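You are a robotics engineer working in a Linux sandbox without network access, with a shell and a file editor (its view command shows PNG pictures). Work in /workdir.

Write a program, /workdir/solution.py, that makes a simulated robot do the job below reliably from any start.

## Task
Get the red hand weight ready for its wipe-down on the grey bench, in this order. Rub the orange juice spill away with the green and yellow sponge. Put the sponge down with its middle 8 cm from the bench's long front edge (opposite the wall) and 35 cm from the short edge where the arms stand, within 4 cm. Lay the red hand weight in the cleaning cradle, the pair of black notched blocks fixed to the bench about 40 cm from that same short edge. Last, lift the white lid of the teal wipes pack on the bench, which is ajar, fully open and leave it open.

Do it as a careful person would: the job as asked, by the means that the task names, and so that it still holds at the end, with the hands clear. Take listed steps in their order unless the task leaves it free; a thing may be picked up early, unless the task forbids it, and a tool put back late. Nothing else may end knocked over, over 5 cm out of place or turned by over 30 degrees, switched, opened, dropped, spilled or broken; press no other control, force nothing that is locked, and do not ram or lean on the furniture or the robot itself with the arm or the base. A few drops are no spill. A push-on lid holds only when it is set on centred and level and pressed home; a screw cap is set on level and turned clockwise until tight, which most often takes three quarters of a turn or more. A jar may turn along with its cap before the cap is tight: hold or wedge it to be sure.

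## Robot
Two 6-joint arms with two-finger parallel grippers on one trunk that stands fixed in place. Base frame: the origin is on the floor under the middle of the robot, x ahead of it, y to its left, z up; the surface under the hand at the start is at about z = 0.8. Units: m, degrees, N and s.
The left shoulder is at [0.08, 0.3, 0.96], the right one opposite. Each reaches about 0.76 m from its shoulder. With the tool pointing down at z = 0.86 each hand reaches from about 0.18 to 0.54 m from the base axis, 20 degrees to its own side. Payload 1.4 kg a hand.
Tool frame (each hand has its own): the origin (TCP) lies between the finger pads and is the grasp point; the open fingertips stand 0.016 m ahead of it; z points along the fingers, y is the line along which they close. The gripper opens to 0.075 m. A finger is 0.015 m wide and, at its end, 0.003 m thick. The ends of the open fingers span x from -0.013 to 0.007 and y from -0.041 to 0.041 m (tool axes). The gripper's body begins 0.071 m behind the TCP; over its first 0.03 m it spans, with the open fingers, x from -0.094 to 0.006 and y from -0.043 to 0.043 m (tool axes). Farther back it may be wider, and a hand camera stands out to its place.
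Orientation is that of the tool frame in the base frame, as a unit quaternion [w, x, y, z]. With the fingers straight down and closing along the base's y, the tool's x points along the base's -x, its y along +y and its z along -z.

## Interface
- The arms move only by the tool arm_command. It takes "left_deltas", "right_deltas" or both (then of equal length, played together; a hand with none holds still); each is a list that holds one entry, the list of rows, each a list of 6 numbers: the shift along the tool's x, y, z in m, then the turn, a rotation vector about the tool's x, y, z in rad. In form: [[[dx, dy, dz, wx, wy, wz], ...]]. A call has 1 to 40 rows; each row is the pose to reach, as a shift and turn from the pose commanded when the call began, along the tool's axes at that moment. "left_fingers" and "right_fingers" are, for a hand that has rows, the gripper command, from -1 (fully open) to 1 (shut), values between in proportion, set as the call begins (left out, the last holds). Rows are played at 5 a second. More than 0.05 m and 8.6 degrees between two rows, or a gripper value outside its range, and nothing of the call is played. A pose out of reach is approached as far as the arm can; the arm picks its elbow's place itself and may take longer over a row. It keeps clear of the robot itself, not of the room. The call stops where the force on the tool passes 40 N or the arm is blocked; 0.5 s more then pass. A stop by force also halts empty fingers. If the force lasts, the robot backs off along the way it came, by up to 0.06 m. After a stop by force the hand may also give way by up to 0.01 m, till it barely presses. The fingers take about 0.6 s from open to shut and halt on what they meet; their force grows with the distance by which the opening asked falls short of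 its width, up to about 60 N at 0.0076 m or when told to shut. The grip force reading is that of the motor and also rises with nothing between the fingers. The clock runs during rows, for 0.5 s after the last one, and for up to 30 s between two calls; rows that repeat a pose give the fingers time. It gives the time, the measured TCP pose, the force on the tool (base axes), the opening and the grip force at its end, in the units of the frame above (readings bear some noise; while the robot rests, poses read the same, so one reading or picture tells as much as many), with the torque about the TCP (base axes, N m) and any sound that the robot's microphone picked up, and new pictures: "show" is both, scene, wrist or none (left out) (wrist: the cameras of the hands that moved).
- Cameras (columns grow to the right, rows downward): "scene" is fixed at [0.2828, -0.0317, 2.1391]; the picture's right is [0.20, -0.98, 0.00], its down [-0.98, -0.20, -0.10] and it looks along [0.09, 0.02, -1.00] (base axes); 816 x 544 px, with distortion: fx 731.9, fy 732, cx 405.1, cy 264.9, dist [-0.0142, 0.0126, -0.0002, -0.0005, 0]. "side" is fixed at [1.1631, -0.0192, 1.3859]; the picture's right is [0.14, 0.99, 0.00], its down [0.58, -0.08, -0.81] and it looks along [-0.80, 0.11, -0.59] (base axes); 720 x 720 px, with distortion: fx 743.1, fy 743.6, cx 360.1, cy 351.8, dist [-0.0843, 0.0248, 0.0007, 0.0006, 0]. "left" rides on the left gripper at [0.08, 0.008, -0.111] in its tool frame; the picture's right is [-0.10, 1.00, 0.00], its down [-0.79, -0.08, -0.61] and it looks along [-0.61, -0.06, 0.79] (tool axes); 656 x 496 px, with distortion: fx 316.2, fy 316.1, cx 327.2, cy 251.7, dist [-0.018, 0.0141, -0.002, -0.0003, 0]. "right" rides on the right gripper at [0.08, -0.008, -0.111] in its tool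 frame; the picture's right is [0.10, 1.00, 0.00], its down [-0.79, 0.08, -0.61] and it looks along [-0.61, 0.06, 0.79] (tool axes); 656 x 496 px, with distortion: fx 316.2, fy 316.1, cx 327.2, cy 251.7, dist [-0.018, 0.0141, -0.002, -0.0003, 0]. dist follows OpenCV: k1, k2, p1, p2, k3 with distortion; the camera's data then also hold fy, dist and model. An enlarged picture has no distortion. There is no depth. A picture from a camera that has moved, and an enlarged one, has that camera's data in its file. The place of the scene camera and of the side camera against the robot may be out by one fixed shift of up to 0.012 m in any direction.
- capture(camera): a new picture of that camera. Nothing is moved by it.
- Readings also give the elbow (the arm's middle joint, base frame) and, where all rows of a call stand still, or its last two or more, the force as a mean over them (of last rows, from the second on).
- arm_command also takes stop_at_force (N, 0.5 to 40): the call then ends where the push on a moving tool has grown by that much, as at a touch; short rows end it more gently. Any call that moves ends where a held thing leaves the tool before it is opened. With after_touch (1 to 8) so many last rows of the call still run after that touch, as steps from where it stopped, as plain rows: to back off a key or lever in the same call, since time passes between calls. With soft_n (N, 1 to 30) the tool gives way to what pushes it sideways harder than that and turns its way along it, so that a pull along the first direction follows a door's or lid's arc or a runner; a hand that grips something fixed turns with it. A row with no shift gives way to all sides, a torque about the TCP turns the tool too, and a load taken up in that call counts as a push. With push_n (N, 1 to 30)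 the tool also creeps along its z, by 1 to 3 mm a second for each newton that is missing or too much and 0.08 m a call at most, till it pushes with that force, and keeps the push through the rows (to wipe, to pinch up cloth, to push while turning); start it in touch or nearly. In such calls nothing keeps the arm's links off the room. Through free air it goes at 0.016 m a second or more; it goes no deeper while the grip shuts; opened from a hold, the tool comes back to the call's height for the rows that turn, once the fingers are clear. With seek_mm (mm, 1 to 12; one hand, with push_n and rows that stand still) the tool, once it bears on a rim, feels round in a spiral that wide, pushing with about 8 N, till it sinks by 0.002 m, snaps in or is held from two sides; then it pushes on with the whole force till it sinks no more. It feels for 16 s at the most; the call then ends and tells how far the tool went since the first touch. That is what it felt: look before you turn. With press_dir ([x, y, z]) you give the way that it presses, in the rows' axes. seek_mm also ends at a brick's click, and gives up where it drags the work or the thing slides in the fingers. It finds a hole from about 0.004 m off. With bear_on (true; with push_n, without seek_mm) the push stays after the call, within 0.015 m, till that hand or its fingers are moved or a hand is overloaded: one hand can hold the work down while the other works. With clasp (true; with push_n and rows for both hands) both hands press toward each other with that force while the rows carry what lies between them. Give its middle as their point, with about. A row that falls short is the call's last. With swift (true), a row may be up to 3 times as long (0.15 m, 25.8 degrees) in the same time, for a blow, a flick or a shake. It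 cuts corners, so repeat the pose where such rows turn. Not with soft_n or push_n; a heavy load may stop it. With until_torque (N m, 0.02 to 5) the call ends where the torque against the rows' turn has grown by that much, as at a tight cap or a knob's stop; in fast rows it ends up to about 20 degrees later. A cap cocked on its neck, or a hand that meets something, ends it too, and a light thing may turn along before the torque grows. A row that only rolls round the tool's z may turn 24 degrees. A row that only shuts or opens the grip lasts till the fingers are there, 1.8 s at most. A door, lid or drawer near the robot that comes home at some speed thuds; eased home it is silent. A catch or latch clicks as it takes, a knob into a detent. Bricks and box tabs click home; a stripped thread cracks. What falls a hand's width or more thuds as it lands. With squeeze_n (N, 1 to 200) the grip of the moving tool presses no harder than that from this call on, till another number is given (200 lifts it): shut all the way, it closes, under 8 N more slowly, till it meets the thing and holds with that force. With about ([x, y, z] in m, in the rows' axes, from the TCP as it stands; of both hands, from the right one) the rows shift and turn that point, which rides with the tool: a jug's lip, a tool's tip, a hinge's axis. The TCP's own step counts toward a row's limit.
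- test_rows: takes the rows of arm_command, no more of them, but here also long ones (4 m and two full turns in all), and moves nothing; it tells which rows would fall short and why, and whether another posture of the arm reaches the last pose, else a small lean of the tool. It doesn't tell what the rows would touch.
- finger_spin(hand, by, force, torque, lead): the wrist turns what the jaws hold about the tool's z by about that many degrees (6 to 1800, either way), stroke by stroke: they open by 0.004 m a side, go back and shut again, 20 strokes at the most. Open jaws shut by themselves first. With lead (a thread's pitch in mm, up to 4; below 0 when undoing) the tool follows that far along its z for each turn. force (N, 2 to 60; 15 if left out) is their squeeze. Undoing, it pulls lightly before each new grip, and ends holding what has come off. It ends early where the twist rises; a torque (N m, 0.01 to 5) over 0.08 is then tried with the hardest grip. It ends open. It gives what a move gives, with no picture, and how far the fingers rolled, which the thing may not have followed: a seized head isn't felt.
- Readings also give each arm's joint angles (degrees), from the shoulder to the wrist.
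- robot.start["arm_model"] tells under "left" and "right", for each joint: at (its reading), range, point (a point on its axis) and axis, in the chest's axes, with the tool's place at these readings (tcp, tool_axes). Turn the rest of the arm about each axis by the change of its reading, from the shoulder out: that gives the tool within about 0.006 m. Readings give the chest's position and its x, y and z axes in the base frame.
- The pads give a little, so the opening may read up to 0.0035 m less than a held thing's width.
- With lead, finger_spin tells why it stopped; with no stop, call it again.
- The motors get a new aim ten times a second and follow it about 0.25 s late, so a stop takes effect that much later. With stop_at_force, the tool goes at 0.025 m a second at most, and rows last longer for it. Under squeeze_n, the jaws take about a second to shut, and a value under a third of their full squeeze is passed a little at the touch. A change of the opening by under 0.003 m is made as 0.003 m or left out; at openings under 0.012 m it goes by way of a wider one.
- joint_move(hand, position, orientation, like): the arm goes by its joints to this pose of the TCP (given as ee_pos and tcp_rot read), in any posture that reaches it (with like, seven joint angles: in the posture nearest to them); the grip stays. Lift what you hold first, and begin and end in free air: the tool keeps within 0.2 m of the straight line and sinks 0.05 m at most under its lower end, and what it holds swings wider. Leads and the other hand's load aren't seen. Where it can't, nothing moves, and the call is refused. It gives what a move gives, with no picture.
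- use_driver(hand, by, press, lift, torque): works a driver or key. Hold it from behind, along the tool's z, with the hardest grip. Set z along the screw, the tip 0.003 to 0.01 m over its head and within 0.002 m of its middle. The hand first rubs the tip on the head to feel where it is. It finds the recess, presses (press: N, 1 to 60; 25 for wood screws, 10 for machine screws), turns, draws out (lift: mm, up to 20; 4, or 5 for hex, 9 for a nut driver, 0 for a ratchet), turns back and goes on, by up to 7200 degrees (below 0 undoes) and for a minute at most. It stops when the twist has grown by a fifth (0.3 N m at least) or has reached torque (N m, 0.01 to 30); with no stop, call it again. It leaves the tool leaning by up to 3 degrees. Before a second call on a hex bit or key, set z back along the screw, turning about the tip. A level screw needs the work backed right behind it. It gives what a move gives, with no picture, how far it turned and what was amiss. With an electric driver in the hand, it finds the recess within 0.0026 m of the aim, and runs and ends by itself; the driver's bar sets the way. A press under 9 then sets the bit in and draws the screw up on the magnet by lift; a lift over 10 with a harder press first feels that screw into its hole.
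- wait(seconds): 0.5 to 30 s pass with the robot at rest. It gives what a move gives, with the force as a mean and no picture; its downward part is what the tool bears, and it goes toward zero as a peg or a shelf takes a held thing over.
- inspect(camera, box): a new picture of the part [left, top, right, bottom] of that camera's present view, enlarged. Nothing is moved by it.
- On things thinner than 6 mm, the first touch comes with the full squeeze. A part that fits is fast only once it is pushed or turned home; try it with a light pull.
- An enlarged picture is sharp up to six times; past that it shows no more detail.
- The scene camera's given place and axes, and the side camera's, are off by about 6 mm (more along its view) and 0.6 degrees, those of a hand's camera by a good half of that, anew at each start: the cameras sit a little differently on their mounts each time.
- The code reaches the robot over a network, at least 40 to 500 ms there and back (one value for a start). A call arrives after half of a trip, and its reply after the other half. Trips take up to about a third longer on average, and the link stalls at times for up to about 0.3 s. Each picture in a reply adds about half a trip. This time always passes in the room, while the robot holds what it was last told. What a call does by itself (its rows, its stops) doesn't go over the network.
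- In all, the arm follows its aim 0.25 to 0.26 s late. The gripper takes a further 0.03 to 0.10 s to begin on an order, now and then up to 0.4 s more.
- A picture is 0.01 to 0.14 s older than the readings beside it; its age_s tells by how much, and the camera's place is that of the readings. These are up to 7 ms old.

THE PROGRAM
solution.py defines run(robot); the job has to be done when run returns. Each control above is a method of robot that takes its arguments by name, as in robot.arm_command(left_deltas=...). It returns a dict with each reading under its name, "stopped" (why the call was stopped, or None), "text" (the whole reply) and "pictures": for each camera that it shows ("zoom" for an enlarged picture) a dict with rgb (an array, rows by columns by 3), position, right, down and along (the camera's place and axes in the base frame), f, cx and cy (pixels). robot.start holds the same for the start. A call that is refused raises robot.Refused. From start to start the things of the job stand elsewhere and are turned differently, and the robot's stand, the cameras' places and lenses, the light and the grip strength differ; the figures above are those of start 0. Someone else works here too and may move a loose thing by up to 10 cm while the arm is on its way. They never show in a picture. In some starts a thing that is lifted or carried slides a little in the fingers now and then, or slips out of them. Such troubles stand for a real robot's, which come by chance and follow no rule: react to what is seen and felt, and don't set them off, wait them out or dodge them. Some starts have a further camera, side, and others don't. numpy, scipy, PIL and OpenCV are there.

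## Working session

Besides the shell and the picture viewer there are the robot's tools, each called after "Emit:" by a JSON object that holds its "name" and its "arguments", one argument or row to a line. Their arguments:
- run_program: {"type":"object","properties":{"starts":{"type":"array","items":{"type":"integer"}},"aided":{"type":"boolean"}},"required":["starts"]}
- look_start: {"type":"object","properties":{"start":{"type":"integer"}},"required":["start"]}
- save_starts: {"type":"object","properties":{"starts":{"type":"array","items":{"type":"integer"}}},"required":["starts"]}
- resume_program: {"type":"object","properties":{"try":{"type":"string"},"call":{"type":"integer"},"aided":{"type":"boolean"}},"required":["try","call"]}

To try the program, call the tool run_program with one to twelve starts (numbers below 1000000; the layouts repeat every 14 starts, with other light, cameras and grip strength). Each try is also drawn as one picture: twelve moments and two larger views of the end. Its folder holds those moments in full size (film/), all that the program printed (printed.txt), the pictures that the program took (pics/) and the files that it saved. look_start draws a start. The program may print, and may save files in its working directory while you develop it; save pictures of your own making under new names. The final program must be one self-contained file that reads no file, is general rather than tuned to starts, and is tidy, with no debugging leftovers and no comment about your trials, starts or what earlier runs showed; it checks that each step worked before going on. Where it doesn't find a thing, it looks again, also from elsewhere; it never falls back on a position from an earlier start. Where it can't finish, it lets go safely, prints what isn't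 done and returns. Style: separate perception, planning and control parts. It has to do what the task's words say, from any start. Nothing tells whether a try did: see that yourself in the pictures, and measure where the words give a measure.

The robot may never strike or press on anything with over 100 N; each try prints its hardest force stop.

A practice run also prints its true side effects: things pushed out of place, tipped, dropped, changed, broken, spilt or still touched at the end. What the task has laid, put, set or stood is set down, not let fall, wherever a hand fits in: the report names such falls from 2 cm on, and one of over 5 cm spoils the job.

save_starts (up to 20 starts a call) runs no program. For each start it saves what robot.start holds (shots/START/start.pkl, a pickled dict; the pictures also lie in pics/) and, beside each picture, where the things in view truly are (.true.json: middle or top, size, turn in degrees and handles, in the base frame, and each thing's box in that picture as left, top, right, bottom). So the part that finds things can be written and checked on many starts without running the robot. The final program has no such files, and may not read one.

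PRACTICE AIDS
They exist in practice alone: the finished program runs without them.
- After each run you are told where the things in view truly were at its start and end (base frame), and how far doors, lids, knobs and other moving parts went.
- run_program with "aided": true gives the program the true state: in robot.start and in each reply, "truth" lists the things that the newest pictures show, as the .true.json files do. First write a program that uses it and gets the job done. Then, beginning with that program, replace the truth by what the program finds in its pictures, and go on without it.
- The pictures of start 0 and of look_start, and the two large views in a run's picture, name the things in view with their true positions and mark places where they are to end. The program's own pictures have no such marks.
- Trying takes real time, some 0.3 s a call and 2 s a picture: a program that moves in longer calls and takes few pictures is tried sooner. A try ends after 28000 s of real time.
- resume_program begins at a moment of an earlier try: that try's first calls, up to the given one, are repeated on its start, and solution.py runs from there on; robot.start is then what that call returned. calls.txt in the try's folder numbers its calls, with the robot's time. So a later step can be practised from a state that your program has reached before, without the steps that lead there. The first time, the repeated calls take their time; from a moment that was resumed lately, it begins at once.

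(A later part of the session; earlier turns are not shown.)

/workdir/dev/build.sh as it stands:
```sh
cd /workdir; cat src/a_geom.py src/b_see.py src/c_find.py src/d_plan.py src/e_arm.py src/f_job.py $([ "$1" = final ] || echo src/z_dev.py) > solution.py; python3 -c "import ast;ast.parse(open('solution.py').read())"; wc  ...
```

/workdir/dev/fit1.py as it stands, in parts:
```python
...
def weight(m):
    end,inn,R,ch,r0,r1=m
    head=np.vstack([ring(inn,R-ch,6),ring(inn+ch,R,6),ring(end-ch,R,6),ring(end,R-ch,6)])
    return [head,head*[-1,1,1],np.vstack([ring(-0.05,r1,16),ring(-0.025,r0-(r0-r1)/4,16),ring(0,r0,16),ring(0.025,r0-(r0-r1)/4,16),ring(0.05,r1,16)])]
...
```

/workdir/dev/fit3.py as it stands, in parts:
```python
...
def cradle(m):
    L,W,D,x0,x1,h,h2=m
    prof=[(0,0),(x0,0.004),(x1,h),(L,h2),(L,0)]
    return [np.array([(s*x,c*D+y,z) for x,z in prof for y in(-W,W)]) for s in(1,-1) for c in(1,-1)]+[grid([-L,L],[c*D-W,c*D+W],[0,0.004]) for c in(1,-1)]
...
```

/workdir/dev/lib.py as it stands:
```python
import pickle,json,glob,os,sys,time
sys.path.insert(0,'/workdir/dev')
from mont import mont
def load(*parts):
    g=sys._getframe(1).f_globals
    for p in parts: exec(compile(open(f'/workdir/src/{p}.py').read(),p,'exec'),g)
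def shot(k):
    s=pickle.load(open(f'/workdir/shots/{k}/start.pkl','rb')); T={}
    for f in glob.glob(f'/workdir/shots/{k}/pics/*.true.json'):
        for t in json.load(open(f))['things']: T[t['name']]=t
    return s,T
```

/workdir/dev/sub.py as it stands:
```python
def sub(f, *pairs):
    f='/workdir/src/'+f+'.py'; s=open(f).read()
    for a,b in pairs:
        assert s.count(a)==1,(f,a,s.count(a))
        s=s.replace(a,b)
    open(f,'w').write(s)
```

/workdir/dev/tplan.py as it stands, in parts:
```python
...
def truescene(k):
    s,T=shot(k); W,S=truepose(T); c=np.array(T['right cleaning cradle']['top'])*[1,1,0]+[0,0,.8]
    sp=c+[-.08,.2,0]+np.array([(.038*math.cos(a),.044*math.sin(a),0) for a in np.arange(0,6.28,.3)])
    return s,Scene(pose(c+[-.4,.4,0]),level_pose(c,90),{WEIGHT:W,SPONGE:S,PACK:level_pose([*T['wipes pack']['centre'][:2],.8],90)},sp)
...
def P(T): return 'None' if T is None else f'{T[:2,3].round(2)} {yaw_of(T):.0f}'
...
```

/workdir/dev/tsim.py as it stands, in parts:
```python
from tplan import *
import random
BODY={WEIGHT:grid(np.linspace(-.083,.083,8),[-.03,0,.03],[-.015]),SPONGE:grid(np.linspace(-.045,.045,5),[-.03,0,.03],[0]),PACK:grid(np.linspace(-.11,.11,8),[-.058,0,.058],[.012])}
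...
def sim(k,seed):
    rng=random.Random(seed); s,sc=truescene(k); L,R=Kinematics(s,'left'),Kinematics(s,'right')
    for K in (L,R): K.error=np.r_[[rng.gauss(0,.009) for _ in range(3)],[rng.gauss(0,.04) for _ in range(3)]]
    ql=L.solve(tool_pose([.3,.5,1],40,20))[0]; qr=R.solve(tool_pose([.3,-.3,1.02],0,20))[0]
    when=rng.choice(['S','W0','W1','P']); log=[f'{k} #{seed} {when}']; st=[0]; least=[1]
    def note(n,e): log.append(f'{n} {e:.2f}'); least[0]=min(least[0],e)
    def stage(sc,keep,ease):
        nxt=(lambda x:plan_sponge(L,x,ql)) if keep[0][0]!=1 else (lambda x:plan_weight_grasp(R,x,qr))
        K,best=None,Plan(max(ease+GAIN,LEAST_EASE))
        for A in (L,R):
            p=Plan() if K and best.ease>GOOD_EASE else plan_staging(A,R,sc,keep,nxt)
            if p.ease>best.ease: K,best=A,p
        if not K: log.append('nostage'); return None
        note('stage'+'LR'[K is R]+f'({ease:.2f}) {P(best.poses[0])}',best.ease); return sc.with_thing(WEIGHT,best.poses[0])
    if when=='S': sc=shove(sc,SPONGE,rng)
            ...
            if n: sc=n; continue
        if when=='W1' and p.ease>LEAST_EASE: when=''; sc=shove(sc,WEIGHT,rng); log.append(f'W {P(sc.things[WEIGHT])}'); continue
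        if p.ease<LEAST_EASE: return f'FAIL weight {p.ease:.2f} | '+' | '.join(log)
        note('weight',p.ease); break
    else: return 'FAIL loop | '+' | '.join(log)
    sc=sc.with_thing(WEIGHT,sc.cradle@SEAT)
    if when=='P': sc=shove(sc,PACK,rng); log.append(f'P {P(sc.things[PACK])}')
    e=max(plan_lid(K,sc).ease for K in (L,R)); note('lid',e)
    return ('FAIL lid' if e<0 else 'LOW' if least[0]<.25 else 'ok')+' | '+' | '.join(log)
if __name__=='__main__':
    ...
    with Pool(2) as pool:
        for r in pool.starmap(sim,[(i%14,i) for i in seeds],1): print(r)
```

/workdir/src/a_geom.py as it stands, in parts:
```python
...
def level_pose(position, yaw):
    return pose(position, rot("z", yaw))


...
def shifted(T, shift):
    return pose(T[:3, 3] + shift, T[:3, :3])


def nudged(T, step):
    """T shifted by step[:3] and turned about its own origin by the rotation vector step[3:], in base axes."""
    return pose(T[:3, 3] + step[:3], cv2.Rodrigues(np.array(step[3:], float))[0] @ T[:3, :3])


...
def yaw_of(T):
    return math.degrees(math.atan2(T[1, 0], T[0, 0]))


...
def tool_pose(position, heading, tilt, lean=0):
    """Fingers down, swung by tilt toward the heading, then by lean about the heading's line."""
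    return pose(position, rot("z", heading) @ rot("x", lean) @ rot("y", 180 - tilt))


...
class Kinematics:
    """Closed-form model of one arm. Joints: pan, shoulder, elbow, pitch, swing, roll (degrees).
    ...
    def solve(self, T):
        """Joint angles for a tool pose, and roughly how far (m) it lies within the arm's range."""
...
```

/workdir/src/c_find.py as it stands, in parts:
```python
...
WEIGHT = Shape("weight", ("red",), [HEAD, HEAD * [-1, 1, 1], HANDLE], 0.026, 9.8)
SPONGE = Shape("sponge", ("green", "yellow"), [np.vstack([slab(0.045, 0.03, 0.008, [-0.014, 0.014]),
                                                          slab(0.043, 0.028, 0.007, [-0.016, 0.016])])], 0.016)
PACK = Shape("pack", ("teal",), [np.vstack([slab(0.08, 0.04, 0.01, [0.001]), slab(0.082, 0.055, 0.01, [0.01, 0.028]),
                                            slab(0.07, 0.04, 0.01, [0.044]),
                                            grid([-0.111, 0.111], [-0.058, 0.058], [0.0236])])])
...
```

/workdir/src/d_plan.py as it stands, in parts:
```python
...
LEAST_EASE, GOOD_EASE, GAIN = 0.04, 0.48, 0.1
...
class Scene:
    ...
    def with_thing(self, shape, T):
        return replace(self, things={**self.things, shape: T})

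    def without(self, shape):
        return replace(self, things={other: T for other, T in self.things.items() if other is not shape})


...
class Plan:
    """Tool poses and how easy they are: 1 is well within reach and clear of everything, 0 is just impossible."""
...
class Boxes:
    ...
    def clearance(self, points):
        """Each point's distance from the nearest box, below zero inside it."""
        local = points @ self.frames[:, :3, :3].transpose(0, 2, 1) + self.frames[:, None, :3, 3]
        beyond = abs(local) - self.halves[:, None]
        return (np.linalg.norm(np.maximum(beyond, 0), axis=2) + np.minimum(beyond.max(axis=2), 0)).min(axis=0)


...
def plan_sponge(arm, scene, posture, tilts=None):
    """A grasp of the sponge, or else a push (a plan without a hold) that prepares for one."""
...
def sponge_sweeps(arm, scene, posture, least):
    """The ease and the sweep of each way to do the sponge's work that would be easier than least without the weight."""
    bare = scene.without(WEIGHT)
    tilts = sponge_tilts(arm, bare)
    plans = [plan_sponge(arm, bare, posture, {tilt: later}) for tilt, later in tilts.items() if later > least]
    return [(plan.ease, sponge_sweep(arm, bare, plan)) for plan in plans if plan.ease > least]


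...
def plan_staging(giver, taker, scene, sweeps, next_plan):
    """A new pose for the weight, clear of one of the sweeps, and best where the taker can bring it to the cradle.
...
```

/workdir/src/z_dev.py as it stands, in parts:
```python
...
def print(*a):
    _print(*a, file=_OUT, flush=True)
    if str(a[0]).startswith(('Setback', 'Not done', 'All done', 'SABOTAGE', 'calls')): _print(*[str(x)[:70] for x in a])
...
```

```bash
cd /workdir/dev; head -30 tplan.py | cut -c1-220; cat > /tmp/t220.py <<'E'
import sys; sys.path.insert(0,'/workdir/dev')
from tplan import *
import pickle
s,sc=truescene(10)
L,R=Kinematics(s,'left'),Kinematics(s,'right')
L.error=np.r_[np.array([0.7,14.6,2.])/1000,np.radians([-0.8,1.5,-0.3])]
d=np.array([0.728,-0.048,0.8])-sc.cradle[:3,3]*[1,1,1]; d[2]=0
sc=replace(sc,bench=shifted(sc.bench,d),cradle=shifted(sc.cradle,d),spill=sc.spill+d,things={SPONGE:level_pose([0.677,0.275,0.816],100),WEIGHT:level_pose([0.396,0.182,0.826],73),PACK:level_pose([0.479,-0.035,0.8],90)})
ql=L.solve(tool_pose([.3,.5,1],40,20))[0]
p=plan_sponge(L,sc,ql); print('now',p.ease,p.then and p.then.ease)
print('bare',plan_sponge(L,sc.without(WEIGHT),ql).ease)
sw=sponge_sweeps(L,sc,ql,max(p.ease,0)+GAIN); print([round(e,2) for e,_ in sw])
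st=plan_staging(L,R,sc,sw,lambda x:plan_sponge(L,x,ql)); print(st.ease,P(st.poses[0]),st.poses[0][:3,3],yaw_of(st.poses[0]))
for dx,dy,dyaw in [(0,0,0),(-.002,0,0),(0,.002,0),(0,-.002,0),(.002,0,0),(0,0,2),(0,0,-2)]:
    q=plan_sponge(L,sc.with_thing(WEIGHT,level_pose([0.396+dx,0.182+dy,0.826],73+dyaw)),ql); print(dx,dy,dyaw,round(q.ease,2),q.then and round(q.then.ease,2))
E
python3 /tmp/t220.py
```

```text
from lib import *
load('a_geom','b_see','c_find','d_plan')
from tfind import truepose
def truescene(k):
    s,T=shot(k); W,S=truepose(T); c=np.array(T['right cleaning cradle']['top'])*[1,1,0]+[0,0,.8]
    sp=c+[-.08,.2,0]+np.array([(.038*math.cos(a),.044*math.sin(a),0) for a in np.arange(0,6.28,.3)])
    return s,Scene(pose(c+[-.4,.4,0]),level_pose(c,90),{WEIGHT:W,SPONGE:S,PACK:level_pose([*T['wipes pack']['centre'][:2],.8],90)},sp)
def desc(arm,p):
    if not len(p.poses): return 'none'
    T=p.poses[0]; return f'{p.ease:.2f} q{arm.reach(T)[0].round().astype(int)} tilt {math.degrees(math.acos(-T[2,2])):.0f}'+(' TURN' if p.then else '')
def P(T): return 'None' if T is None else f'{T[:2,3].round(2)} {yaw_of(T):.0f}'
def un(p): return (p.poses[0] if len(p.poses) else None,p.ease,p.then.ease)
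def study(s,sc,name):
    L,R=Kinematics(s,'left'),Kinematics(s,'right'); t0=time.time()
    ql=L.solve(tool_pose([.3,.5,1],40,20))[0]; qr=R.solve(tool_pose([.3,-.3,1.02],0,20))[0]
    p=plan_sponge(L,sc,ql); o=f'{name} S {P(sc.things[SPONGE])} W {P(sc.things[WEIGHT])}: '+desc(L,p); e1=p.ease
    if p.ease<GOOD_EASE:
        bare=plan_sponge(L,sc.without(WEIGHT),ql); o+=f' bare {bare.ease:.2f}'
        if bare.ease>max(0,p.ease)+0.1:
            sw=sponge_sweep(L,sc.without(WEIGHT),bare); opts=[(g,*un(plan_staging(g,R,sc,sw))) for g in (L,R)]
            for g,t,a,b in opts: o+=f' | {"LR"[g is R]} {P(t)} {a:.2f} {b:.2f}'+('' if t is None else f' -> {plan_sponge(L,sc.with_thing(WEIGHT,t),ql).ease:.2f}')
            g,t,a,b=max(opts,key=lambda x:min(x[2],GOOD_EASE)+np.clip(x[3],0,GOOD_EASE))
            if t is not None: sc=sc.with_thing(WEIGHT,t); e1=min(a,plan_sponge(L,sc,ql).ease)
    print(o,f'{time.time()-t0:.1f}s'); t0=time.time()
    sc=replace(sc.with_thing(SPONGE,level_pose(sc.sponge_goal(),-5)),spill=np.zeros((0,3))); puts=cradle_puts(R,sc)
    p=plan_weight_grasp(R,sc,qr,puts); o='      weight '+desc(R,p); e2=p.ease
    if p.ease>0:
        qs=[R.reach(T)[0] for T in p.poses]; o+=f' t{p.tilt} l{p.lean} put {qs[1].round()} sag '+str([round(1000*np.linalg.norm((R.forward(q+R.sag(q,9.8*UP))-R.forward(q))[:3,3])) for q in qs])
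    if p.ease<GOOD_EASE:
        t,a,b=un(plan_staging(L,R,sc,np.zeros((0,3)))); o+=f' STAGE {P(t)} {a:.2f} {b:.2f}'; e2=max(e2,min(a,b))
now 0.4376921960779136 0.6306671834885202
bare 0.6865730944017262
[np.float64(0.56), np.float64(0.69)]
0.5854108979441446 [0.39 0.19] 74 [0.393 0.187 0.826] 73.6500271912417
0 0 0 0.44 0.63
-0.002 0 0 0.53 0.67
0 0.002 0 0.46 0.67
0 -0.002 0 0.41 0.61
0.002 0 0 0.35 0.61
0 0 2 0.52 0.67
0 0 -2 0.35 0.6
```

```bash
cd /workdir/dev; cp tsim.py tsim2.py; python3 - <<'E'
s=open('tsim2.py').read()
s=s.replace("K,best=None,Plan(max(ease+GAIN,LEAST_EASE))","K,best=None,Plan(max(ease+GAIN,LEAST_EASE) if os.environ.get('OLD') else ease+GAIN*(1+st[0]) if ease>LEAST_EASE else LEAST_EASE)\n        if st[0]>=5: return None")
s=s.replace("return sc.with_thing(WEIGHT,best.poses[0])","st[0]+=1; return sc.with_thing(WEIGHT,nudged(best.poses[0],np.array([bias[0]+rng.gauss(0,.002),bias[1]+rng.gauss(0,.002),0,0,0,rng.gauss(0,.025)])))")
s=s.replace("when=rng.choice(['S','W0','W1','P']);","when=rng.choice(['','','W0','W1']); bias=[rng.gauss(0,.004),rng.gauss(0,.004)];")
s=s.replace("import random","import random,os")
s=s.replace("'LOW' if least[0]<.25 else 'ok')+","'LOW' if least[0]<.25 else 'ok')+f' n{st[0]} least {least[0]:.2f}'+")
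s=s.replace("[(i%14,i) for i in seeds]","[([5,6,7,10,11,2,0][i%7],i) for i in seeds]")
open('tsim2.py','w').write(s)
E
OLD=1 OMP_NUM_THREADS=1 timeout 570 python3 tsim2.py 0 35 > /tmp/old.txt; cut -c1-40 /tmp/old.txt | awk '{print $1,$2,$4,$6}' | tr '\n' ';'
```

```text
ok n1 0.55 5;ok n1 0.60 6;ok n0 0.55 7;ok n2 0.34 10;ok n1 0.56 11;ok n1 0.60 2;ok n2 0.60 0;ok n1 0.54 5;ok n0 0.52 6;ok n1 0.60 7;ok n1 0.26 10;ok n5 0.28 11;ok n1 0.60 2;ok n0 0.52 0;ok n1 0.58 5;ok n1 0.60 6;ok n0 0.74 7;LOW n1 0.22 10;ok n1 0.35 11;ok n1 0.45 2;ok n1 0.60 0;ok n2 0.60 5;ok n0 0.52 6;ok n0 0.48 7;ok n1 0.56 10;ok n2 0.42 11;ok n1 0.60 2;ok n0 0.73 0;ok n1 0.60 5;ok n1 0.34 6;ok n5 0.42 7;ok n1 0.54 10;ok n1 0.40 11;ok n1 0.56 2;ok n1 0.52 0;
```

```bash
cd /workdir/dev; python3 - <<'E'
from sub import sub
sub('d_plan',("min(ease, 50 * weight.clearance(swept).min())","min(ease, 36 * weight.clearance(swept).min())"))
sub('f_job',('''if that makes the next plan easier than it is now."""
        giver, best = None, Plan(max(ease + GAIN, LEAST_EASE))
''','''if that makes the next plan easier than it is now.

        Each further move has to gain more."""
        giver, best = None, Plan(ease + GAIN * (1 + self.stagings) if ease > LEAST_EASE else LEAST_EASE)
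'''))
E
OMP_NUM_THREADS=1 timeout 570 python3 tsim2.py 0 35 > /tmp/new.txt; cut -c1-40 /tmp/new.txt | awk '{print $1,$2,$4,$6}' | tr '\n' ';'; echo; grep -n "n[3-5]\|FAIL\|LOW" /tmp/new.txt /tmp/old.txt | cut -c1-420
```

```text
ok n1 0.55 5;ok n1 0.60 6;ok n0 0.55 7;ok n2 0.34 10;ok n1 0.56 11;ok n1 0.60 2;ok n2 0.60 0;ok n2 0.56 5;ok n0 0.52 6;ok n1 0.60 7;ok n1 0.26 10;LOW n1 0.21 11;ok n1 0.60 2;ok n0 0.52 0;ok n1 0.58 5;ok n1 0.60 6;ok n0 0.74 7;LOW n1 0.22 10;ok n1 0.27 11;ok n1 0.45 2;ok n1 0.60 0;ok n2 0.60 5;ok n0 0.52 6;ok n0 0.48 7;ok n1 0.56 10;ok n2 0.40 11;ok n1 0.60 2;ok n0 0.73 0;ok n1 0.60 5;ok n1 0.34 6;ok n1 0.60 7;ok n1 0.54 10;ok n1 0.36 11;ok n1 0.56 2;ok n1 0.52 0;
/tmp/new.txt:12:LOW n1 least 0.21 | 11 #11  | S [0.52 0.12] -5 W [0.44 0.27] -78 | stageL(0.05) [0.41 0.24] 93 0.40 | nostage | sponge 0.21 | weight 0.58 | lid 1.00
/tmp/new.txt:18:LOW n1 least 0.22 | 10 #17 W0 | S [0.68 0.26] -81 W [0.47 0.23] 103 | stageL(-2.16) [0.39 0.15] 71 0.22 | nostage | turn 0.24 | sponge 0.40 | weight 0.63 | lid 1.00
/tmp/old.txt:12:ok n5 least 0.28 | 11 #11  | S [0.52 0.12] -5 W [0.44 0.27] -78 | stageL(0.05) [0.41 0.24] 93 0.46 | stageL(0.21) [0.41 0.24] 93 0.46 | stageL(0.26) [0.41 0.24] 93 0.46 | stageL(0.24) [0.41 0.24] 93 0.46 | stageL(0.26) [0.41 0.24] 93 0.46 | sponge 0.28 | weight 0.58 | lid 1.00
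/tmp/old.txt:18:LOW n1 least 0.22 | 10 #17 W0 | S [0.68 0.26] -81 W [0.47 0.23] 103 | stageL(-2.16) [0.39 0.15] 71 0.22 | nostage | turn 0.24 | sponge 0.40 | weight 0.63 | lid 1.00
/tmp/old.txt:31:ok n5 least 0.42 | 7 #30  | S [0.47 0.14] 61 W [0.36 0.15] -84 | stageL(0.42) [0.34 0.13] 74 0.60 | stageL(0.42) [0.34 0.13] 74 0.60 | stageL(0.42) [0.34 0.13] 74 0.60 | stageL(0.42) [0.34 0.13] 74 0.60 | stageL(0.42) [0.34 0.13] 74 0.60 | sponge 0.42 | weight 0.84 | lid 1.00
```

```bash
cd /workdir; sh dev/build.sh
```

```text
1698 solution.py
```

Emit:
{"name": "run_program", "arguments": {
  "starts": [234,235,248,249,243,245,244,262,263,233,236,240]
}}

```text
start 234: the program ran to its end; ended at 282 s after 107 calls; force stops 0; side effects: none; picture: runs/039_start234/film.png
truly, at the start (base frame, m): sponge middle [0.68, 0.262, 0.816]; hand weight middle [0.476, 0.274, 0.826], turned 13.0 degrees; right cleaning cradle top [0.73, -0.06, 0.804], turned 90.0 degrees; bench wipes pack lid middle [0.487, -0.045, 0.873], turned to 30.0 degrees (shut 0.0, open 150.0); paper cup middle [0.41, -0.33, 0.856], turned 90.0 degrees; dial middle [0.53, -0.33, 0.848], turned to 0.0 degrees (shut 0.0, open 355.0); kitchen timer middle [0.53, -0.33, 0.817], turned -180.0 degrees; wet wipe middle [0.48, -0.045, 0.834], its own corners [[0.498, 0.035, 0.833], [0.462, 0.035, 0.834], [0.462, -0.125, 0.834], [0.498, -0.125, 0.833]], 39% lying open; wipes pack middle [0.48, -0.045, 0.823], turned 180.0 degrees; right bench drawer middle [0.627, 0.17, 0.66], slid to 0.0 (shut 0.0, open 0.36)
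truly, at the end (base frame, m): sponge middle [0.679, 0.253, 0.816]; hand weight middle [0.73, -0.056, 0.832], turned 0.0 degrees; right cleaning cradle top [0.73, -0.06, 0.804], turned 90.0 degrees; bench wipes pack lid middle [0.554, -0.045, 0.865], turned to 150.0 degrees (shut 0.0, open 150.0); paper cup middle [0.41, -0.33, 0.856], turned 90.0 degrees; dial middle [0.53, -0.33, 0.848], turned to 0.0 degrees (shut 0.0, open 355.0); kitchen timer middle [0.53, -0.33, 0.817], turned -180.0 degrees; wet wipe middle [0.482, -0.045, 0.834], its own corners [[0.5, 0.035, 0.833], [0.464, 0.035, 0.834], [0.464, -0.125, 0.834], [0.5, -0.125, 0.833]], 39% lying open; wipes pack middle [0.482, -0.045, 0.823], turned -180.0 degrees
truly, parts that move: bench wipes pack lid turns from 0 (shut) to 150 (open) degrees: 30 at the start, 30 to 150 on the way, 150 at the end; dial turns from 0 (shut) to 355 (open) degrees: 0 at the start, 0 to 0 on the way, 0 at the end; right bench drawer slides from 0 (shut) to 360 (open) mm: 0 at the start, 0 to 0 on the way, 0 at the end; kitchen scale tare button slides from 0 (shut) to 2 (open) mm: -0 at the start, -0 to -0 on the way, -0 at the end
All done.
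calls 107 real 645

start 235: the program ran to its end; ended at 220 s after 91 calls; force stops 0; side effects: none; picture: runs/039_start235/film.png
truly, at the start (base frame, m): sponge middle [0.52, 0.125, 0.816]; hand weight middle [0.442, 0.274, 0.826], turned -168.0 degrees; right cleaning cradle top [0.73, -0.06, 0.804], turned 90.0 degrees; bench wipes pack lid middle [0.487, -0.045, 0.873], turned to 30.0 degrees (shut 0.0, open 150.0); paper cup middle [0.41, -0.33, 0.856], turned 90.0 degrees; dial middle [0.53, -0.33, 0.848], turned to 0.0 degrees (shut 0.0, open 355.0); kitchen timer middle [0.53, -0.33, 0.817], turned -180.0 degrees; wet wipe middle [0.48, -0.045, 0.834], its own corners [[0.498, 0.035, 0.833], [0.462, 0.035, 0.834], [0.462, -0.125, 0.834], [0.498, -0.125, 0.833]], 39% lying open; wipes pack middle [0.48, -0.045, 0.823], turned 180.0 degrees; right bench drawer middle [0.627, 0.17, 0.66], slid to 0.0 (shut 0.0, open 0.36)
truly, at the end (base frame, m): sponge middle [0.672, 0.264, 0.816]; cleaning bench top top [1.03, -0.04, 0.8], turned 90.0 degrees; hand weight middle [0.731, -0.058, 0.832], turned 179.0 degrees; right cleaning cradle top [0.73, -0.06, 0.804], turned 90.0 degrees; bench wipes pack lid middle [0.553, -0.045, 0.865], turned to 150.0 degrees (shut 0.0, open 150.0); paper cup middle [0.41, -0.33, 0.856], turned 90.0 degrees; dial middle [0.53, -0.33, 0.848], turned to 0.0 degrees (shut 0.0, open 355.0); kitchen timer middle [0.53, -0.33, 0.817], turned -180.0 degrees; wet wipe middle [0.481, -0.045, 0.834], its own corners [[0.498, 0.035, 0.833], [0.462, 0.035, 0.834], [0.463, -0.125, 0.834], [0.499, -0.125, 0.833]], 39% lying open; wipes pack middle [0.481, -0.045, 0.823], turned -180.0 degrees
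truly, parts that move: bench wipes pack lid turns from 0 (shut) to 150 (open) degrees: 30 at the start, 30 to 150 on the way, 150 at the end; dial turns from 0 (shut) to 355 (open) degrees: 0 at the start, 0 to 0 on the way, 0 at the end; right bench drawer slides from 0 (shut) to 360 (open) mm: 0 at the start, 0 to 0 on the way, 0 at the end; kitchen scale tare button slides from 0 (shut) to 2 (open) mm: -0 at the start, -0 to -0 on the way, -0 at the end
All done.
calls 91 real 608

start 248: the program ran to its end; ended at 266 s after 127 calls; force stops 0; side effects: none; picture: runs/039_start248/film.png
truly, at the start (base frame, m): sponge middle [0.68, 0.262, 0.816]; cleaning bench top top [1.03, -0.04, 0.8], turned 90.0 degrees; hand weight middle [0.476, 0.274, 0.826], turned 13.0 degrees; right cleaning cradle top [0.73, -0.06, 0.804], turned 90.0 degrees; bench wipes pack lid middle [0.487, -0.045, 0.873], turned to 30.0 degrees (shut 0.0, open 150.0); paper cup middle [0.41, -0.33, 0.856], turned 90.0 degrees; dial middle [0.53, -0.33, 0.848], turned to 0.0 degrees (shut 0.0, open 355.0); kitchen timer middle [0.53, -0.33, 0.817], turned -180.0 degrees; wet wipe middle [0.48, -0.045, 0.834], its own corners [[0.498, 0.035, 0.833], [0.462, 0.035, 0.834], [0.462, -0.125, 0.834], [0.498, -0.125, 0.833]], 39% lying open; wipes pack middle [0.48, -0.045, 0.823], turned 180.0 degrees; right bench drawer middle [0.627, 0.17, 0.66], slid to 0.0 (shut 0.0, open 0.36)
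truly, at the end (base frame, m): sponge middle [0.69, 0.261, 0.816]; cleaning bench top top [1.03, -0.04, 0.8], turned 90.0 degrees; hand weight middle [0.73, -0.053, 0.832], turned -1.0 degrees; right cleaning cradle top [0.73, -0.06, 0.804], turned 90.0 degrees; bench wipes pack lid middle [0.556, -0.045, 0.865], turned to 150.0 degrees (shut 0.0, open 150.0); paper cup middle [0.41, -0.33, 0.856], turned 90.0 degrees; dial middle [0.53, -0.33, 0.848], turned to 0.0 degrees (shut 0.0, open 355.0); kitchen timer middle [0.53, -0.33, 0.817], turned -180.0 degrees; wet wipe middle [0.484, -0.045, 0.834], its own corners [[0.502, 0.035, 0.833], [0.466, 0.035, 0.834], [0.466, -0.125, 0.834], [0.502, -0.125, 0.833]], 39% lying open; wipes pack middle [0.484, -0.045, 0.823], turned -180.0 degrees
truly, parts that move: bench wipes pack lid turns from 0 (shut) to 150 (open) degrees: 30 at the start, 30 to 150 on the way, 150 at the end; dial turns from 0 (shut) to 355 (open) degrees: 0 at the start, 0 to 0 on the way, 0 at the end; right bench drawer slides from 0 (shut) to 360 (open) mm: 0 at the start, 0 to 0 on the way, 0 at the end; kitchen scale tare button slides from 0 (shut) to 2 (open) mm: -0 at the start, -0 to -0 on the way, -0 at the end; middle bench drawer slides from 0 (shut) to 360 (open) mm: 0 at the start, 0 to 0 on the way, 0 at the end
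Setback: the weight is not where it was seen
All done.
calls 127 real 668

start 249: the program ran to its end; ended at 263 s after 113 calls; force stops 0; side effects: none; picture: runs/039_start249/film.png
truly, at the start (base frame, m): sponge middle [0.52, 0.125, 0.816]; hand weight middle [0.442, 0.274, 0.826], turned -168.0 degrees; right cleaning cradle top [0.73, -0.06, 0.804], turned 90.0 degrees; bench wipes pack lid middle [0.487, -0.045, 0.873], turned to 30.0 degrees (shut 0.0, open 150.0); paper cup middle [0.41, -0.33, 0.856], turned 90.0 degrees; dial middle [0.53, -0.33, 0.848], turned to 0.0 degrees (shut 0.0, open 355.0); kitchen timer middle [0.53, -0.33, 0.817], turned -180.0 degrees; wet wipe middle [0.48, -0.045, 0.834], its own corners [[0.498, 0.035, 0.833], [0.462, 0.035, 0.834], [0.462, -0.125, 0.834], [0.498, -0.125, 0.833]], 39% lying open; wipes pack middle [0.48, -0.045, 0.823], turned 180.0 degrees; right bench drawer middle [0.627, 0.17, 0.66], slid to 0.0 (shut 0.0, open 0.36)
truly, at the end (base frame, m): sponge middle [0.668, 0.267, 0.816]; cleaning bench top top [1.03, -0.04, 0.8], turned 90.0 degrees; hand weight middle [0.73, -0.068, 0.832], turned 0.0 degrees; right cleaning cradle top [0.73, -0.06, 0.804], turned 90.0 degrees; bench wipes pack lid middle [0.555, -0.044, 0.865], turned to 150.0 degrees (shut 0.0, open 150.0); paper cup middle [0.41, -0.33, 0.856], turned 90.0 degrees; dial middle [0.53, -0.33, 0.848], turned to 0.0 degrees (shut 0.0, open 355.0); kitchen timer middle [0.53, -0.33, 0.817], turned -180.0 degrees; wet wipe middle [0.482, -0.045, 0.834], its own corners [[0.499, 0.035, 0.833], [0.463, 0.034, 0.834], [0.465, -0.126, 0.834], [0.501, -0.125, 0.833]], 41% lying open; wipes pack middle [0.482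, -0.045, 0.823], turned -179.0 degrees
truly, parts that move: bench wipes pack lid turns from 0 (shut) to 150 (open) degrees: 30 at the start, 30 to 150 on the way, 150 at the end; dial turns from 0 (shut) to 355 (open) degrees: 0 at the start, 0 to 0 on the way, 0 at the end; right bench drawer slides from 0 (shut) to 360 (open) mm: 0 at the start, 0 to 0 on the way, 0 at the end; kitchen scale tare button slides from 0 (shut) to 2 (open) mm: -0 at the start, -0 to -0 on the way, -0 at the end
Setback: the sponge is hard to reach
All done.
calls 113 real 659

start 243: the program ran to its end; ended at 199 s after 85 calls; force stops 0; side effects: none; picture: runs/039_start243/film.png
truly, at the start (base frame, m): sponge middle [0.603, 0.294, 0.816]; hand weight middle [0.416, 0.213, 0.826], turned -108.0 degrees; right cleaning cradle top [0.73, -0.06, 0.804], turned 90.0 degrees; bench wipes pack lid middle [0.487, -0.045, 0.873], turned to 30.0 degrees (shut 0.0, open 150.0); paper cup middle [0.41, -0.33, 0.856], turned 90.0 degrees; dial middle [0.53, -0.33, 0.848], turned to 0.0 degrees (shut 0.0, open 355.0); kitchen timer middle [0.53, -0.33, 0.817], turned -180.0 degrees; wet wipe middle [0.48, -0.045, 0.834], its own corners [[0.498, 0.035, 0.833], [0.462, 0.035, 0.834], [0.462, -0.125, 0.834], [0.498, -0.125, 0.833]], 39% lying open; wipes pack middle [0.48, -0.045, 0.823], turned 180.0 degrees; right bench drawer middle [0.627, 0.17, 0.66], slid to 0.0 (shut 0.0, open 0.36)
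truly, at the end (base frame, m): sponge middle [0.687, 0.255, 0.816]; hand weight middle [0.73, -0.062, 0.832], turned 180.0 degrees; right cleaning cradle top [0.73, -0.06, 0.804], turned 90.0 degrees; bench wipes pack lid middle [0.554, -0.045, 0.865], turned to 150.0 degrees (shut 0.0, open 150.0); paper cup middle [0.41, -0.33, 0.856], turned 90.0 degrees; dial middle [0.53, -0.33, 0.848], turned to 0.0 degrees (shut 0.0, open 355.0); kitchen timer middle [0.53, -0.33, 0.817], turned -180.0 degrees; wet wipe middle [0.482, -0.045, 0.834], its own corners [[0.5, 0.035, 0.833], [0.464, 0.035, 0.834], [0.464, -0.125, 0.834], [0.5, -0.125, 0.833]], 39% lying open; wipes pack middle [0.482, -0.045, 0.823], turned -180.0 degrees
truly, parts that move: bench wipes pack lid turns from 0 (shut) to 150 (open) degrees: 30 at the start, 30 to 150 on the way, 150 at the end; dial turns from 0 (shut) to 355 (open) degrees: 0 at the start, 0 to 0 on the way, 0 at the end; right bench drawer slides from 0 (shut) to 360 (open) mm: 0 at the start, 0 to 0 on the way, 0 at the end; middle bench drawer slides from 0 (shut) to 360 (open) mm: 0 at the start, 0 to 0 on the way, 0 at the end; kitchen scale tare button slides from 0 (shut) to 2 (open) mm: -0 at the start, -0 to -0 on the way, -0 at the end
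All done.
calls 85 real 469

start 245: the program ran to its end; ended at 157 s after 72 calls; force stops 0; side effects: none; picture: runs/039_start245/film.png
truly, at the start (base frame, m): sponge middle [0.47, 0.136, 0.816]; hand weight middle [0.362, 0.151, 0.826], turned -174.0 degrees; right cleaning cradle top [0.68, -0.11, 0.804], turned 90.0 degrees; bench wipes pack lid middle [0.437, -0.095, 0.873], turned to 30.0 degrees (shut 0.0, open 150.0); dial middle [0.48, -0.38, 0.848], turned to 0.0 degrees (shut 0.0, open 355.0); kitchen timer middle [0.48, -0.38, 0.817], turned -180.0 degrees; paper cup middle [0.36, -0.38, 0.856], turned 90.0 degrees; wet wipe middle [0.43, -0.095, 0.834], its own corners [[0.448, -0.015, 0.833], [0.412, -0.015, 0.834], [0.412, -0.175, 0.834], [0.448, -0.175, 0.833]], 39% lying open; wipes pack middle [0.43, -0.095, 0.823], turned 180.0 degrees; kitchen scale tare button middle [0.745, -0.264, 0.819], slid to -0.0 (shut 0.0, open 0.002); kitchen scale middle [0.8, -0.35, 0.809], turned 180.0 degrees; right bench drawer middle [0.577, 0.12, 0.66], slid to 0.0 (shut 0.0, open 0.36)
truly, at the end (base frame, m): sponge middle [0.62, 0.208, 0.816]; hand weight middle [0.679, -0.106, 0.832], turned 179.0 degrees; right cleaning cradle top [0.68, -0.11, 0.804], turned 90.0 degrees; bench wipes pack lid middle [0.507, -0.095, 0.865], turned to 150.0 degrees (shut 0.0, open 150.0); paper cup middle [0.36, -0.38, 0.856], turned 90.0 degrees; dial middle [0.48, -0.38, 0.848], turned to 0.0 degrees (shut 0.0, open 355.0); kitchen timer middle [0.48, -0.38, 0.817], turned -180.0 degrees; wet wipe middle [0.434, -0.095, 0.834], its own corners [[0.453, -0.015, 0.833], [0.417, -0.015, 0.834], [0.416, -0.175, 0.834], [0.452,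 -0.175, 0.833]], 39% lying open; wipes pack middle [0.434, -0.095, 0.823], turned 179.0 degrees
truly, parts that move: bench wipes pack lid turns from 0 (shut) to 150 (open) degrees: 30 at the start, 30 to 150 on the way, 150 at the end; dial turns from 0 (shut) to 355 (open) degrees: 0 at the start, 0 to 0 on the way, 0 at the end; kitchen scale tare button slides from 0 (shut) to 2 (open) mm: -0 at the start, -0 to -0 on the way, -0 at the end; right bench drawer slides from 0 (shut) to 360 (open) mm: 0 at the start, 0 to 0 on the way, 0 at the end
Setback: the weight has been moved
All done.
calls 72 real 384

start 244: the program ran to its end; ended at 226 s after 101 calls; force stops 0; side effects: none; picture: runs/039_start244/film.png
truly, at the start (base frame, m): sponge middle [0.673, 0.244, 0.816]; cleaning bench top top [1.03, -0.09, 0.8], turned 90.0 degrees; hand weight middle [0.431, 0.118, 0.826], turned 36.0 degrees; right cleaning cradle top [0.73, -0.11, 0.804], turned 90.0 degrees; bench wipes pack lid middle [0.487, -0.095, 0.873], turned to 30.0 degrees (shut 0.0, open 150.0); paper cup middle [0.41, -0.38, 0.856], turned 90.0 degrees; dial middle [0.53, -0.38, 0.848], turned to 0.0 degrees (shut 0.0, open 355.0); kitchen timer middle [0.53, -0.38, 0.817], turned -180.0 degrees; wet wipe middle [0.48, -0.095, 0.834], its own corners [[0.498, -0.015, 0.833], [0.462, -0.015, 0.834], [0.462, -0.175, 0.834], [0.498, -0.175, 0.833]], 39% lying open; wipes pack middle [0.48, -0.095, 0.823], turned 180.0 degrees; right bench drawer middle [0.627, 0.12, 0.66], slid to 0.0 (shut 0.0, open 0.36)
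truly, at the end (base frame, m): sponge middle [0.685, 0.215, 0.816]; cleaning bench top top [1.03, -0.09, 0.8], turned 90.0 degrees; hand weight middle [0.73, -0.112, 0.832], turned 0.0 degrees; right cleaning cradle top [0.73, -0.11, 0.804], turned 90.0 degrees; bench wipes pack lid middle [0.554, -0.095, 0.865], turned to 150.0 degrees (shut 0.0, open 150.0); paper cup middle [0.41, -0.38, 0.856], turned 90.0 degrees; dial middle [0.53, -0.38, 0.848], turned to 0.0 degrees (shut 0.0, open 355.0); kitchen timer middle [0.53, -0.38, 0.817], turned -180.0 degrees; wet wipe middle [0.482, -0.095, 0.834], its own corners [[0.5, -0.015, 0.833], [0.464, -0.015, 0.834], [0.464, -0.175, 0.834], [0.5, -0.175, 0.833]], 39% lying open; wipes pack middle [0.482, -0.095, 0.823], turned -180.0 degrees
truly, parts that move: bench wipes pack lid turns from 0 (shut) to 150 (open) degrees: 30 at the start, 30 to 150 on the way, 150 at the end; dial turns from 0 (shut) to 355 (open) degrees: 0 at the start, 0 to 0 on the way, 0 at the end; right bench drawer slides from 0 (shut) to 360 (open) mm: 0 at the start, 0 to 0 on the way, 0 at the end; middle bench drawer slides from 0 (shut) to 360 (open) mm: 0 at the start, 0 to 0 on the way, 0 at the end; kitchen scale tare button slides from 0 (shut) to 2 (open) mm: -0 at the start, -0 to -0 on the way, -0 at the end
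All done.
calls 101 real 545

start 262: the program ran to its end; ended at 242 s after 99 calls; force stops 0; side effects: none; picture: runs/039_start262/film.png
truly, at the start (base frame, m): sponge middle [0.68, 0.262, 0.816]; hand weight middle [0.476, 0.274, 0.826], turned 13.0 degrees; right cleaning cradle top [0.73, -0.06, 0.804], turned 90.0 degrees; bench wipes pack lid middle [0.487, -0.045, 0.873], turned to 30.0 degrees (shut 0.0, open 150.0); paper cup middle [0.41, -0.33, 0.856], turned 90.0 degrees; dial middle [0.53, -0.33, 0.848], turned to 0.0 degrees (shut 0.0, open 355.0); kitchen timer middle [0.53, -0.33, 0.817], turned -180.0 degrees; wet wipe middle [0.48, -0.045, 0.834], its own corners [[0.498, 0.035, 0.833], [0.462, 0.035, 0.834], [0.462, -0.125, 0.834], [0.498, -0.125, 0.833]], 39% lying open; wipes pack middle [0.48, -0.045, 0.823], turned 180.0 degrees; right bench drawer middle [0.627, 0.17, 0.66], slid to 0.0 (shut 0.0, open 0.36)
truly, at the end (base frame, m): sponge middle [0.681, 0.254, 0.816]; hand weight middle [0.734, -0.053, 0.833], turned -2.0 degrees; right cleaning cradle top [0.73, -0.06, 0.804], turned 90.0 degrees; bench wipes pack lid middle [0.554, -0.045, 0.865], turned to 150.0 degrees (shut 0.0, open 150.0); paper cup middle [0.41, -0.33, 0.856], turned 90.0 degrees; dial middle [0.53, -0.33, 0.848], turned to 0.0 degrees (shut 0.0, open 355.0); kitchen timer middle [0.53, -0.33, 0.817], turned -180.0 degrees; wet wipe middle [0.482, -0.045, 0.834], its own corners [[0.499, 0.035, 0.833], [0.463, 0.035, 0.834], [0.464, -0.125, 0.834], [0.5, -0.125, 0.833]], 39% lying open; wipes pack middle [0.482, -0.045, 0.823], turned -180.0 degrees
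truly, parts that move: bench wipes pack lid turns from 0 (shut) to 150 (open) degrees: 30 at the start, 30 to 150 on the way, 150 at the end; dial turns from 0 (shut) to 355 (open) degrees: 0 at the start, 0 to 0 on the way, 0 at the end; right bench drawer slides from 0 (shut) to 360 (open) mm: 0 at the start, 0 to 0 on the way, 0 at the end; kitchen scale tare button slides from 0 (shut) to 2 (open) mm: -0 at the start, -0 to -0 on the way, -0 at the end
All done.
calls 99 real 583

start 263: the program ran to its end; ended at 222 s after 92 calls; force stops 0; side effects: none; picture: runs/039_start263/film.png
truly, at the start (base frame, m): sponge middle [0.52, 0.125, 0.816]; cleaning bench top top [1.03, -0.04, 0.8], turned 90.0 degrees; hand weight middle [0.442, 0.274, 0.826], turned -168.0 degrees; right cleaning cradle top [0.73, -0.06, 0.804], turned 90.0 degrees; bench wipes pack lid middle [0.487, -0.045, 0.873], turned to 30.0 degrees (shut 0.0, open 150.0); paper cup middle [0.41, -0.33, 0.856], turned 90.0 degrees; dial middle [0.53, -0.33, 0.848], turned to 0.0 degrees (shut 0.0, open 355.0); kitchen timer middle [0.53, -0.33, 0.817], turned -180.0 degrees; wet wipe middle [0.48, -0.045, 0.834], its own corners [[0.498, 0.035, 0.833], [0.462, 0.035, 0.834], [0.462, -0.125, 0.834], [0.498, -0.125, 0.833]], 39% lying open; wipes pack middle [0.48, -0.045, 0.823], turned 180.0 degrees; right bench drawer middle [0.627, 0.17, 0.66], slid to 0.0 (shut 0.0, open 0.36)
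truly, at the end (base frame, m): sponge middle [0.676, 0.26, 0.816]; cleaning bench top top [1.03, -0.04, 0.8], turned 90.0 degrees; hand weight middle [0.73, -0.065, 0.832], turned -180.0 degrees; right cleaning cradle top [0.73, -0.06, 0.804], turned 90.0 degrees; bench wipes pack lid middle [0.553, -0.045, 0.865], turned to 150.0 degrees (shut 0.0, open 150.0); paper cup middle [0.41, -0.33, 0.856], turned 90.0 degrees; dial middle [0.53, -0.33, 0.848], turned to 0.0 degrees (shut 0.0, open 355.0); kitchen timer middle [0.53, -0.33, 0.817], turned -180.0 degrees; wet wipe middle [0.481, -0.045, 0.834], its own corners [[0.499, 0.035, 0.833], [0.463, 0.035, 0.834], [0.463, -0.125, 0.834], [0.499, -0.125, 0.833]], 39% lying open; wipes pack middle [0.481, -0.045, 0.823], turned -180.0 degrees
truly, parts that move: bench wipes pack lid turns from 0 (shut) to 150 (open) degrees: 30 at the start, 30 to 150 on the way, 150 at the end; dial turns from 0 (shut) to 355 (open) degrees: 0 at the start, 0 to 0 on the way, 0 at the end; right bench drawer slides from 0 (shut) to 360 (open) mm: 0 at the start, 0 to 0 on the way, 0 at the end; kitchen scale tare button slides from 0 (shut) to 2 (open) mm: -0 at the start, -0 to -0 on the way, -0 at the end
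Setback: the weight has been moved
All done.
calls 92 real 563

start 233: the program ran to its end; ended at 275 s after 89 calls; force stops 0; side effects: none; picture: runs/039_start233/film.png
truly, at the start (base frame, m): sponge middle [0.386, 0.164, 0.816]; cleaning bench top top [0.98, -0.14, 0.8], turned 90.0 degrees; hand weight middle [0.42, 0.05, 0.826], turned 90.0 degrees; right cleaning cradle top [0.68, -0.16, 0.804], turned 90.0 degrees; bench wipes pack lid middle [0.437, -0.145, 0.873], turned to 30.0 degrees (shut 0.0, open 150.0); paper cup middle [0.36, -0.43, 0.856], turned 90.0 degrees; dial middle [0.48, -0.43, 0.848], turned to 0.0 degrees (shut 0.0, open 355.0); wet wipe middle [0.43, -0.145, 0.834], its own corners [[0.448, -0.065, 0.833], [0.412, -0.065, 0.834], [0.412, -0.225, 0.834], [0.448, -0.225, 0.833]], 39% lying open; kitchen timer middle [0.48, -0.43, 0.817], turned -180.0 degrees; wipes pack middle [0.43, -0.145, 0.823], turned 180.0 degrees; kitchen scale tare button middle [0.745, -0.314, 0.819], slid to -0.0 (shut 0.0, open 0.002); right bench drawer middle [0.577, 0.07, 0.66], slid to 0.0 (shut 0.0, open 0.36); kitchen scale middle [0.8, -0.4, 0.809], turned 180.0 degrees
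truly, at the end (base frame, m): sponge middle [0.635, 0.164, 0.816]; cleaning bench top top [0.98, -0.14, 0.8], turned 90.0 degrees; hand weight middle [0.68, -0.165, 0.832], turned 180.0 degrees; right cleaning cradle top [0.68, -0.16, 0.804], turned 90.0 degrees; bench wipes pack lid middle [0.506, -0.145, 0.865], turned to 150.0 degrees (shut 0.0, open 150.0); paper cup middle [0.36, -0.43, 0.856], turned 90.0 degrees; wet wipe middle [0.433, -0.145, 0.834], its own corners [[0.451, -0.065, 0.833], [0.415, -0.065, 0.834], [0.415, -0.225, 0.834], [0.451, -0.225, 0.833]], 39% lying open; dial middle [0.48, -0.43, 0.848], turned to 0.0 degrees (shut 0.0, open 355.0); wipes pack middle [0.433, -0.145, 0.823], turned -180.0 degrees; kitchen timer middle [0.48, -0.43, 0.817], turned -180.0 degrees
truly, parts that move: bench wipes pack lid turns from 0 (shut) to 150 (open) degrees: 30 at the start, 30 to 150 on the way, 150 at the end; dial turns from 0 (shut) to 355 (open) degrees: 0 at the start, 0 to 0 on the way, 0 at the end; kitchen scale tare button slides from 0 (shut) to 2 (open) mm: -0 at the start, -0 to -0 on the way, -0 at the end; right bench drawer slides from 0 (shut) to 360 (open) mm: 0 at the start, 0 to 0 on the way, 0 at the end
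Setback: the weight has been moved
All done.
calls 89 real 674

start 236: the program ran to its end; ended at 187 s after 87 calls; force stops 0; side effects: none; picture: runs/039_start236/film.png
truly, at the start (base frame, m): sponge middle [0.416, 0.246, 0.816]; cleaning bench top top [1.03, -0.09, 0.8], turned 90.0 degrees; hand weight middle [0.406, 0.086, 0.826], turned -78.0 degrees; right cleaning cradle top [0.73, -0.11, 0.804], turned 90.0 degrees; bench wipes pack lid middle [0.487, -0.095, 0.873], turned to 30.0 degrees (shut 0.0, open 150.0); paper cup middle [0.41, -0.38, 0.856], turned 90.0 degrees; dial middle [0.53, -0.38, 0.848], turned to 0.0 degrees (shut 0.0, open 355.0); kitchen timer middle [0.53, -0.38, 0.817], turned -180.0 degrees; wet wipe middle [0.48, -0.095, 0.834], its own corners [[0.498, -0.015, 0.833], [0.462, -0.015, 0.834], [0.462, -0.175, 0.834], [0.498, -0.175, 0.833]], 39% lying open; wipes pack middle [0.48, -0.095, 0.823], turned 180.0 degrees; right bench drawer middle [0.627, 0.12, 0.66], slid to 0.0 (shut 0.0, open 0.36)
truly, at the end (base frame, m): sponge middle [0.685, 0.21, 0.816]; cleaning bench top top [1.03, -0.09, 0.8], turned 90.0 degrees; hand weight middle [0.726, -0.103, 0.833], turned 178.0 degrees; right cleaning cradle top [0.73, -0.11, 0.804], turned 90.0 degrees; bench wipes pack lid middle [0.554, -0.095, 0.865], turned to 150.0 degrees (shut 0.0, open 150.0); paper cup middle [0.41, -0.38, 0.856], turned 90.0 degrees; dial middle [0.53, -0.38, 0.848], turned to 0.0 degrees (shut 0.0, open 355.0); kitchen timer middle [0.53, -0.38, 0.817], turned -180.0 degrees; wet wipe middle [0.482, -0.095, 0.834], its own corners [[0.499, -0.015, 0.833], [0.464, -0.016, 0.834], [0.464, -0.175, 0.834], [0.5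, -0.175, 0.833]], 39% lying open; wipes pack middle [0.482, -0.095, 0.823], turned -180.0 degrees
truly, parts that move: bench wipes pack lid turns from 0 (shut) to 150 (open) degrees: 30 at the start, 30 to 150 on the way, 150 at the end; dial turns from 0 (shut) to 355 (open) degrees: 0 at the start, 0 to 0 on the way, 0 at the end; right bench drawer slides from 0 (shut) to 360 (open) mm: 0 at the start, 0 to 0 on the way, 0 at the end; kitchen scale tare button slides from 0 (shut) to 2 (open) mm: -0 at the start, -0 to -0 on the way, -0 at the end
All done.
calls 87 real 446

start 240: the program ran to its end; ended at 213 s after 91 calls; force stops 0; side effects: none; picture: runs/039_start240/film.png
truly, at the start (base frame, m): sponge middle [0.639, 0.237, 0.816]; cleaning bench top top [1.03, -0.09, 0.8], turned 90.0 degrees; hand weight middle [0.447, 0.115, 0.826], turned 2.0 degrees; right cleaning cradle top [0.73, -0.11, 0.804], turned 90.0 degrees; bench wipes pack lid middle [0.487, -0.095, 0.873], turned to 30.0 degrees (shut 0.0, open 150.0); paper cup middle [0.41, -0.38, 0.856], turned 90.0 degrees; dial middle [0.53, -0.38, 0.848], turned to 0.0 degrees (shut 0.0, open 355.0); kitchen timer middle [0.53, -0.38, 0.817], turned -180.0 degrees; wet wipe middle [0.48, -0.095, 0.834], its own corners [[0.498, -0.015, 0.833], [0.462, -0.015, 0.834], [0.462, -0.175, 0.834], [0.498, -0.175, 0.833]], 39% lying open; wipes pack middle [0.48, -0.095, 0.823], turned 180.0 degrees; right bench drawer middle [0.627, 0.12, 0.66], slid to 0.0 (shut 0.0, open 0.36)
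truly, at the end (base frame, m): sponge middle [0.687, 0.214, 0.816]; cleaning bench top top [1.03, -0.09, 0.8], turned 90.0 degrees; hand weight middle [0.729, -0.117, 0.832], turned -1.0 degrees; right cleaning cradle top [0.73, -0.11, 0.804], turned 90.0 degrees; bench wipes pack lid middle [0.554, -0.095, 0.865], turned to 150.0 degrees (shut 0.0, open 150.0); paper cup middle [0.41, -0.38, 0.856], turned 90.0 degrees; dial middle [0.53, -0.38, 0.848], turned to 0.0 degrees (shut 0.0, open 355.0); kitchen timer middle [0.53, -0.38, 0.817], turned -180.0 degrees; wet wipe middle [0.481, -0.095, 0.834], its own corners [[0.499, -0.015, 0.833], [0.463, -0.015, 0.834], [0.464, -0.175, 0.834], [0.5, -0.175, 0.833]], 39% lying open; wipes pack middle [0.481, -0.095, 0.823], turned -180.0 degrees
truly, parts that move: bench wipes pack lid turns from 0 (shut) to 150 (open) degrees: 30 at the start, 30 to 150 on the way, 150 at the end; dial turns from 0 (shut) to 355 (open) degrees: 0 at the start, 0 to 0 on the way, 0 at the end; right bench drawer slides from 0 (shut) to 360 (open) mm: 0 at the start, 0 to 0 on the way, 0 at the end; middle bench drawer slides from 0 (shut) to 360 (open) mm: 0 at the start, 0 to 0 on the way, 0 at the end; kitchen scale tare button slides from 0 (shut) to 2 (open) mm: -0 at the start, -0 to -0 on the way, -0 at the end
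Setback: the weight is not where it was seen
All done.
calls 91 real 618
```

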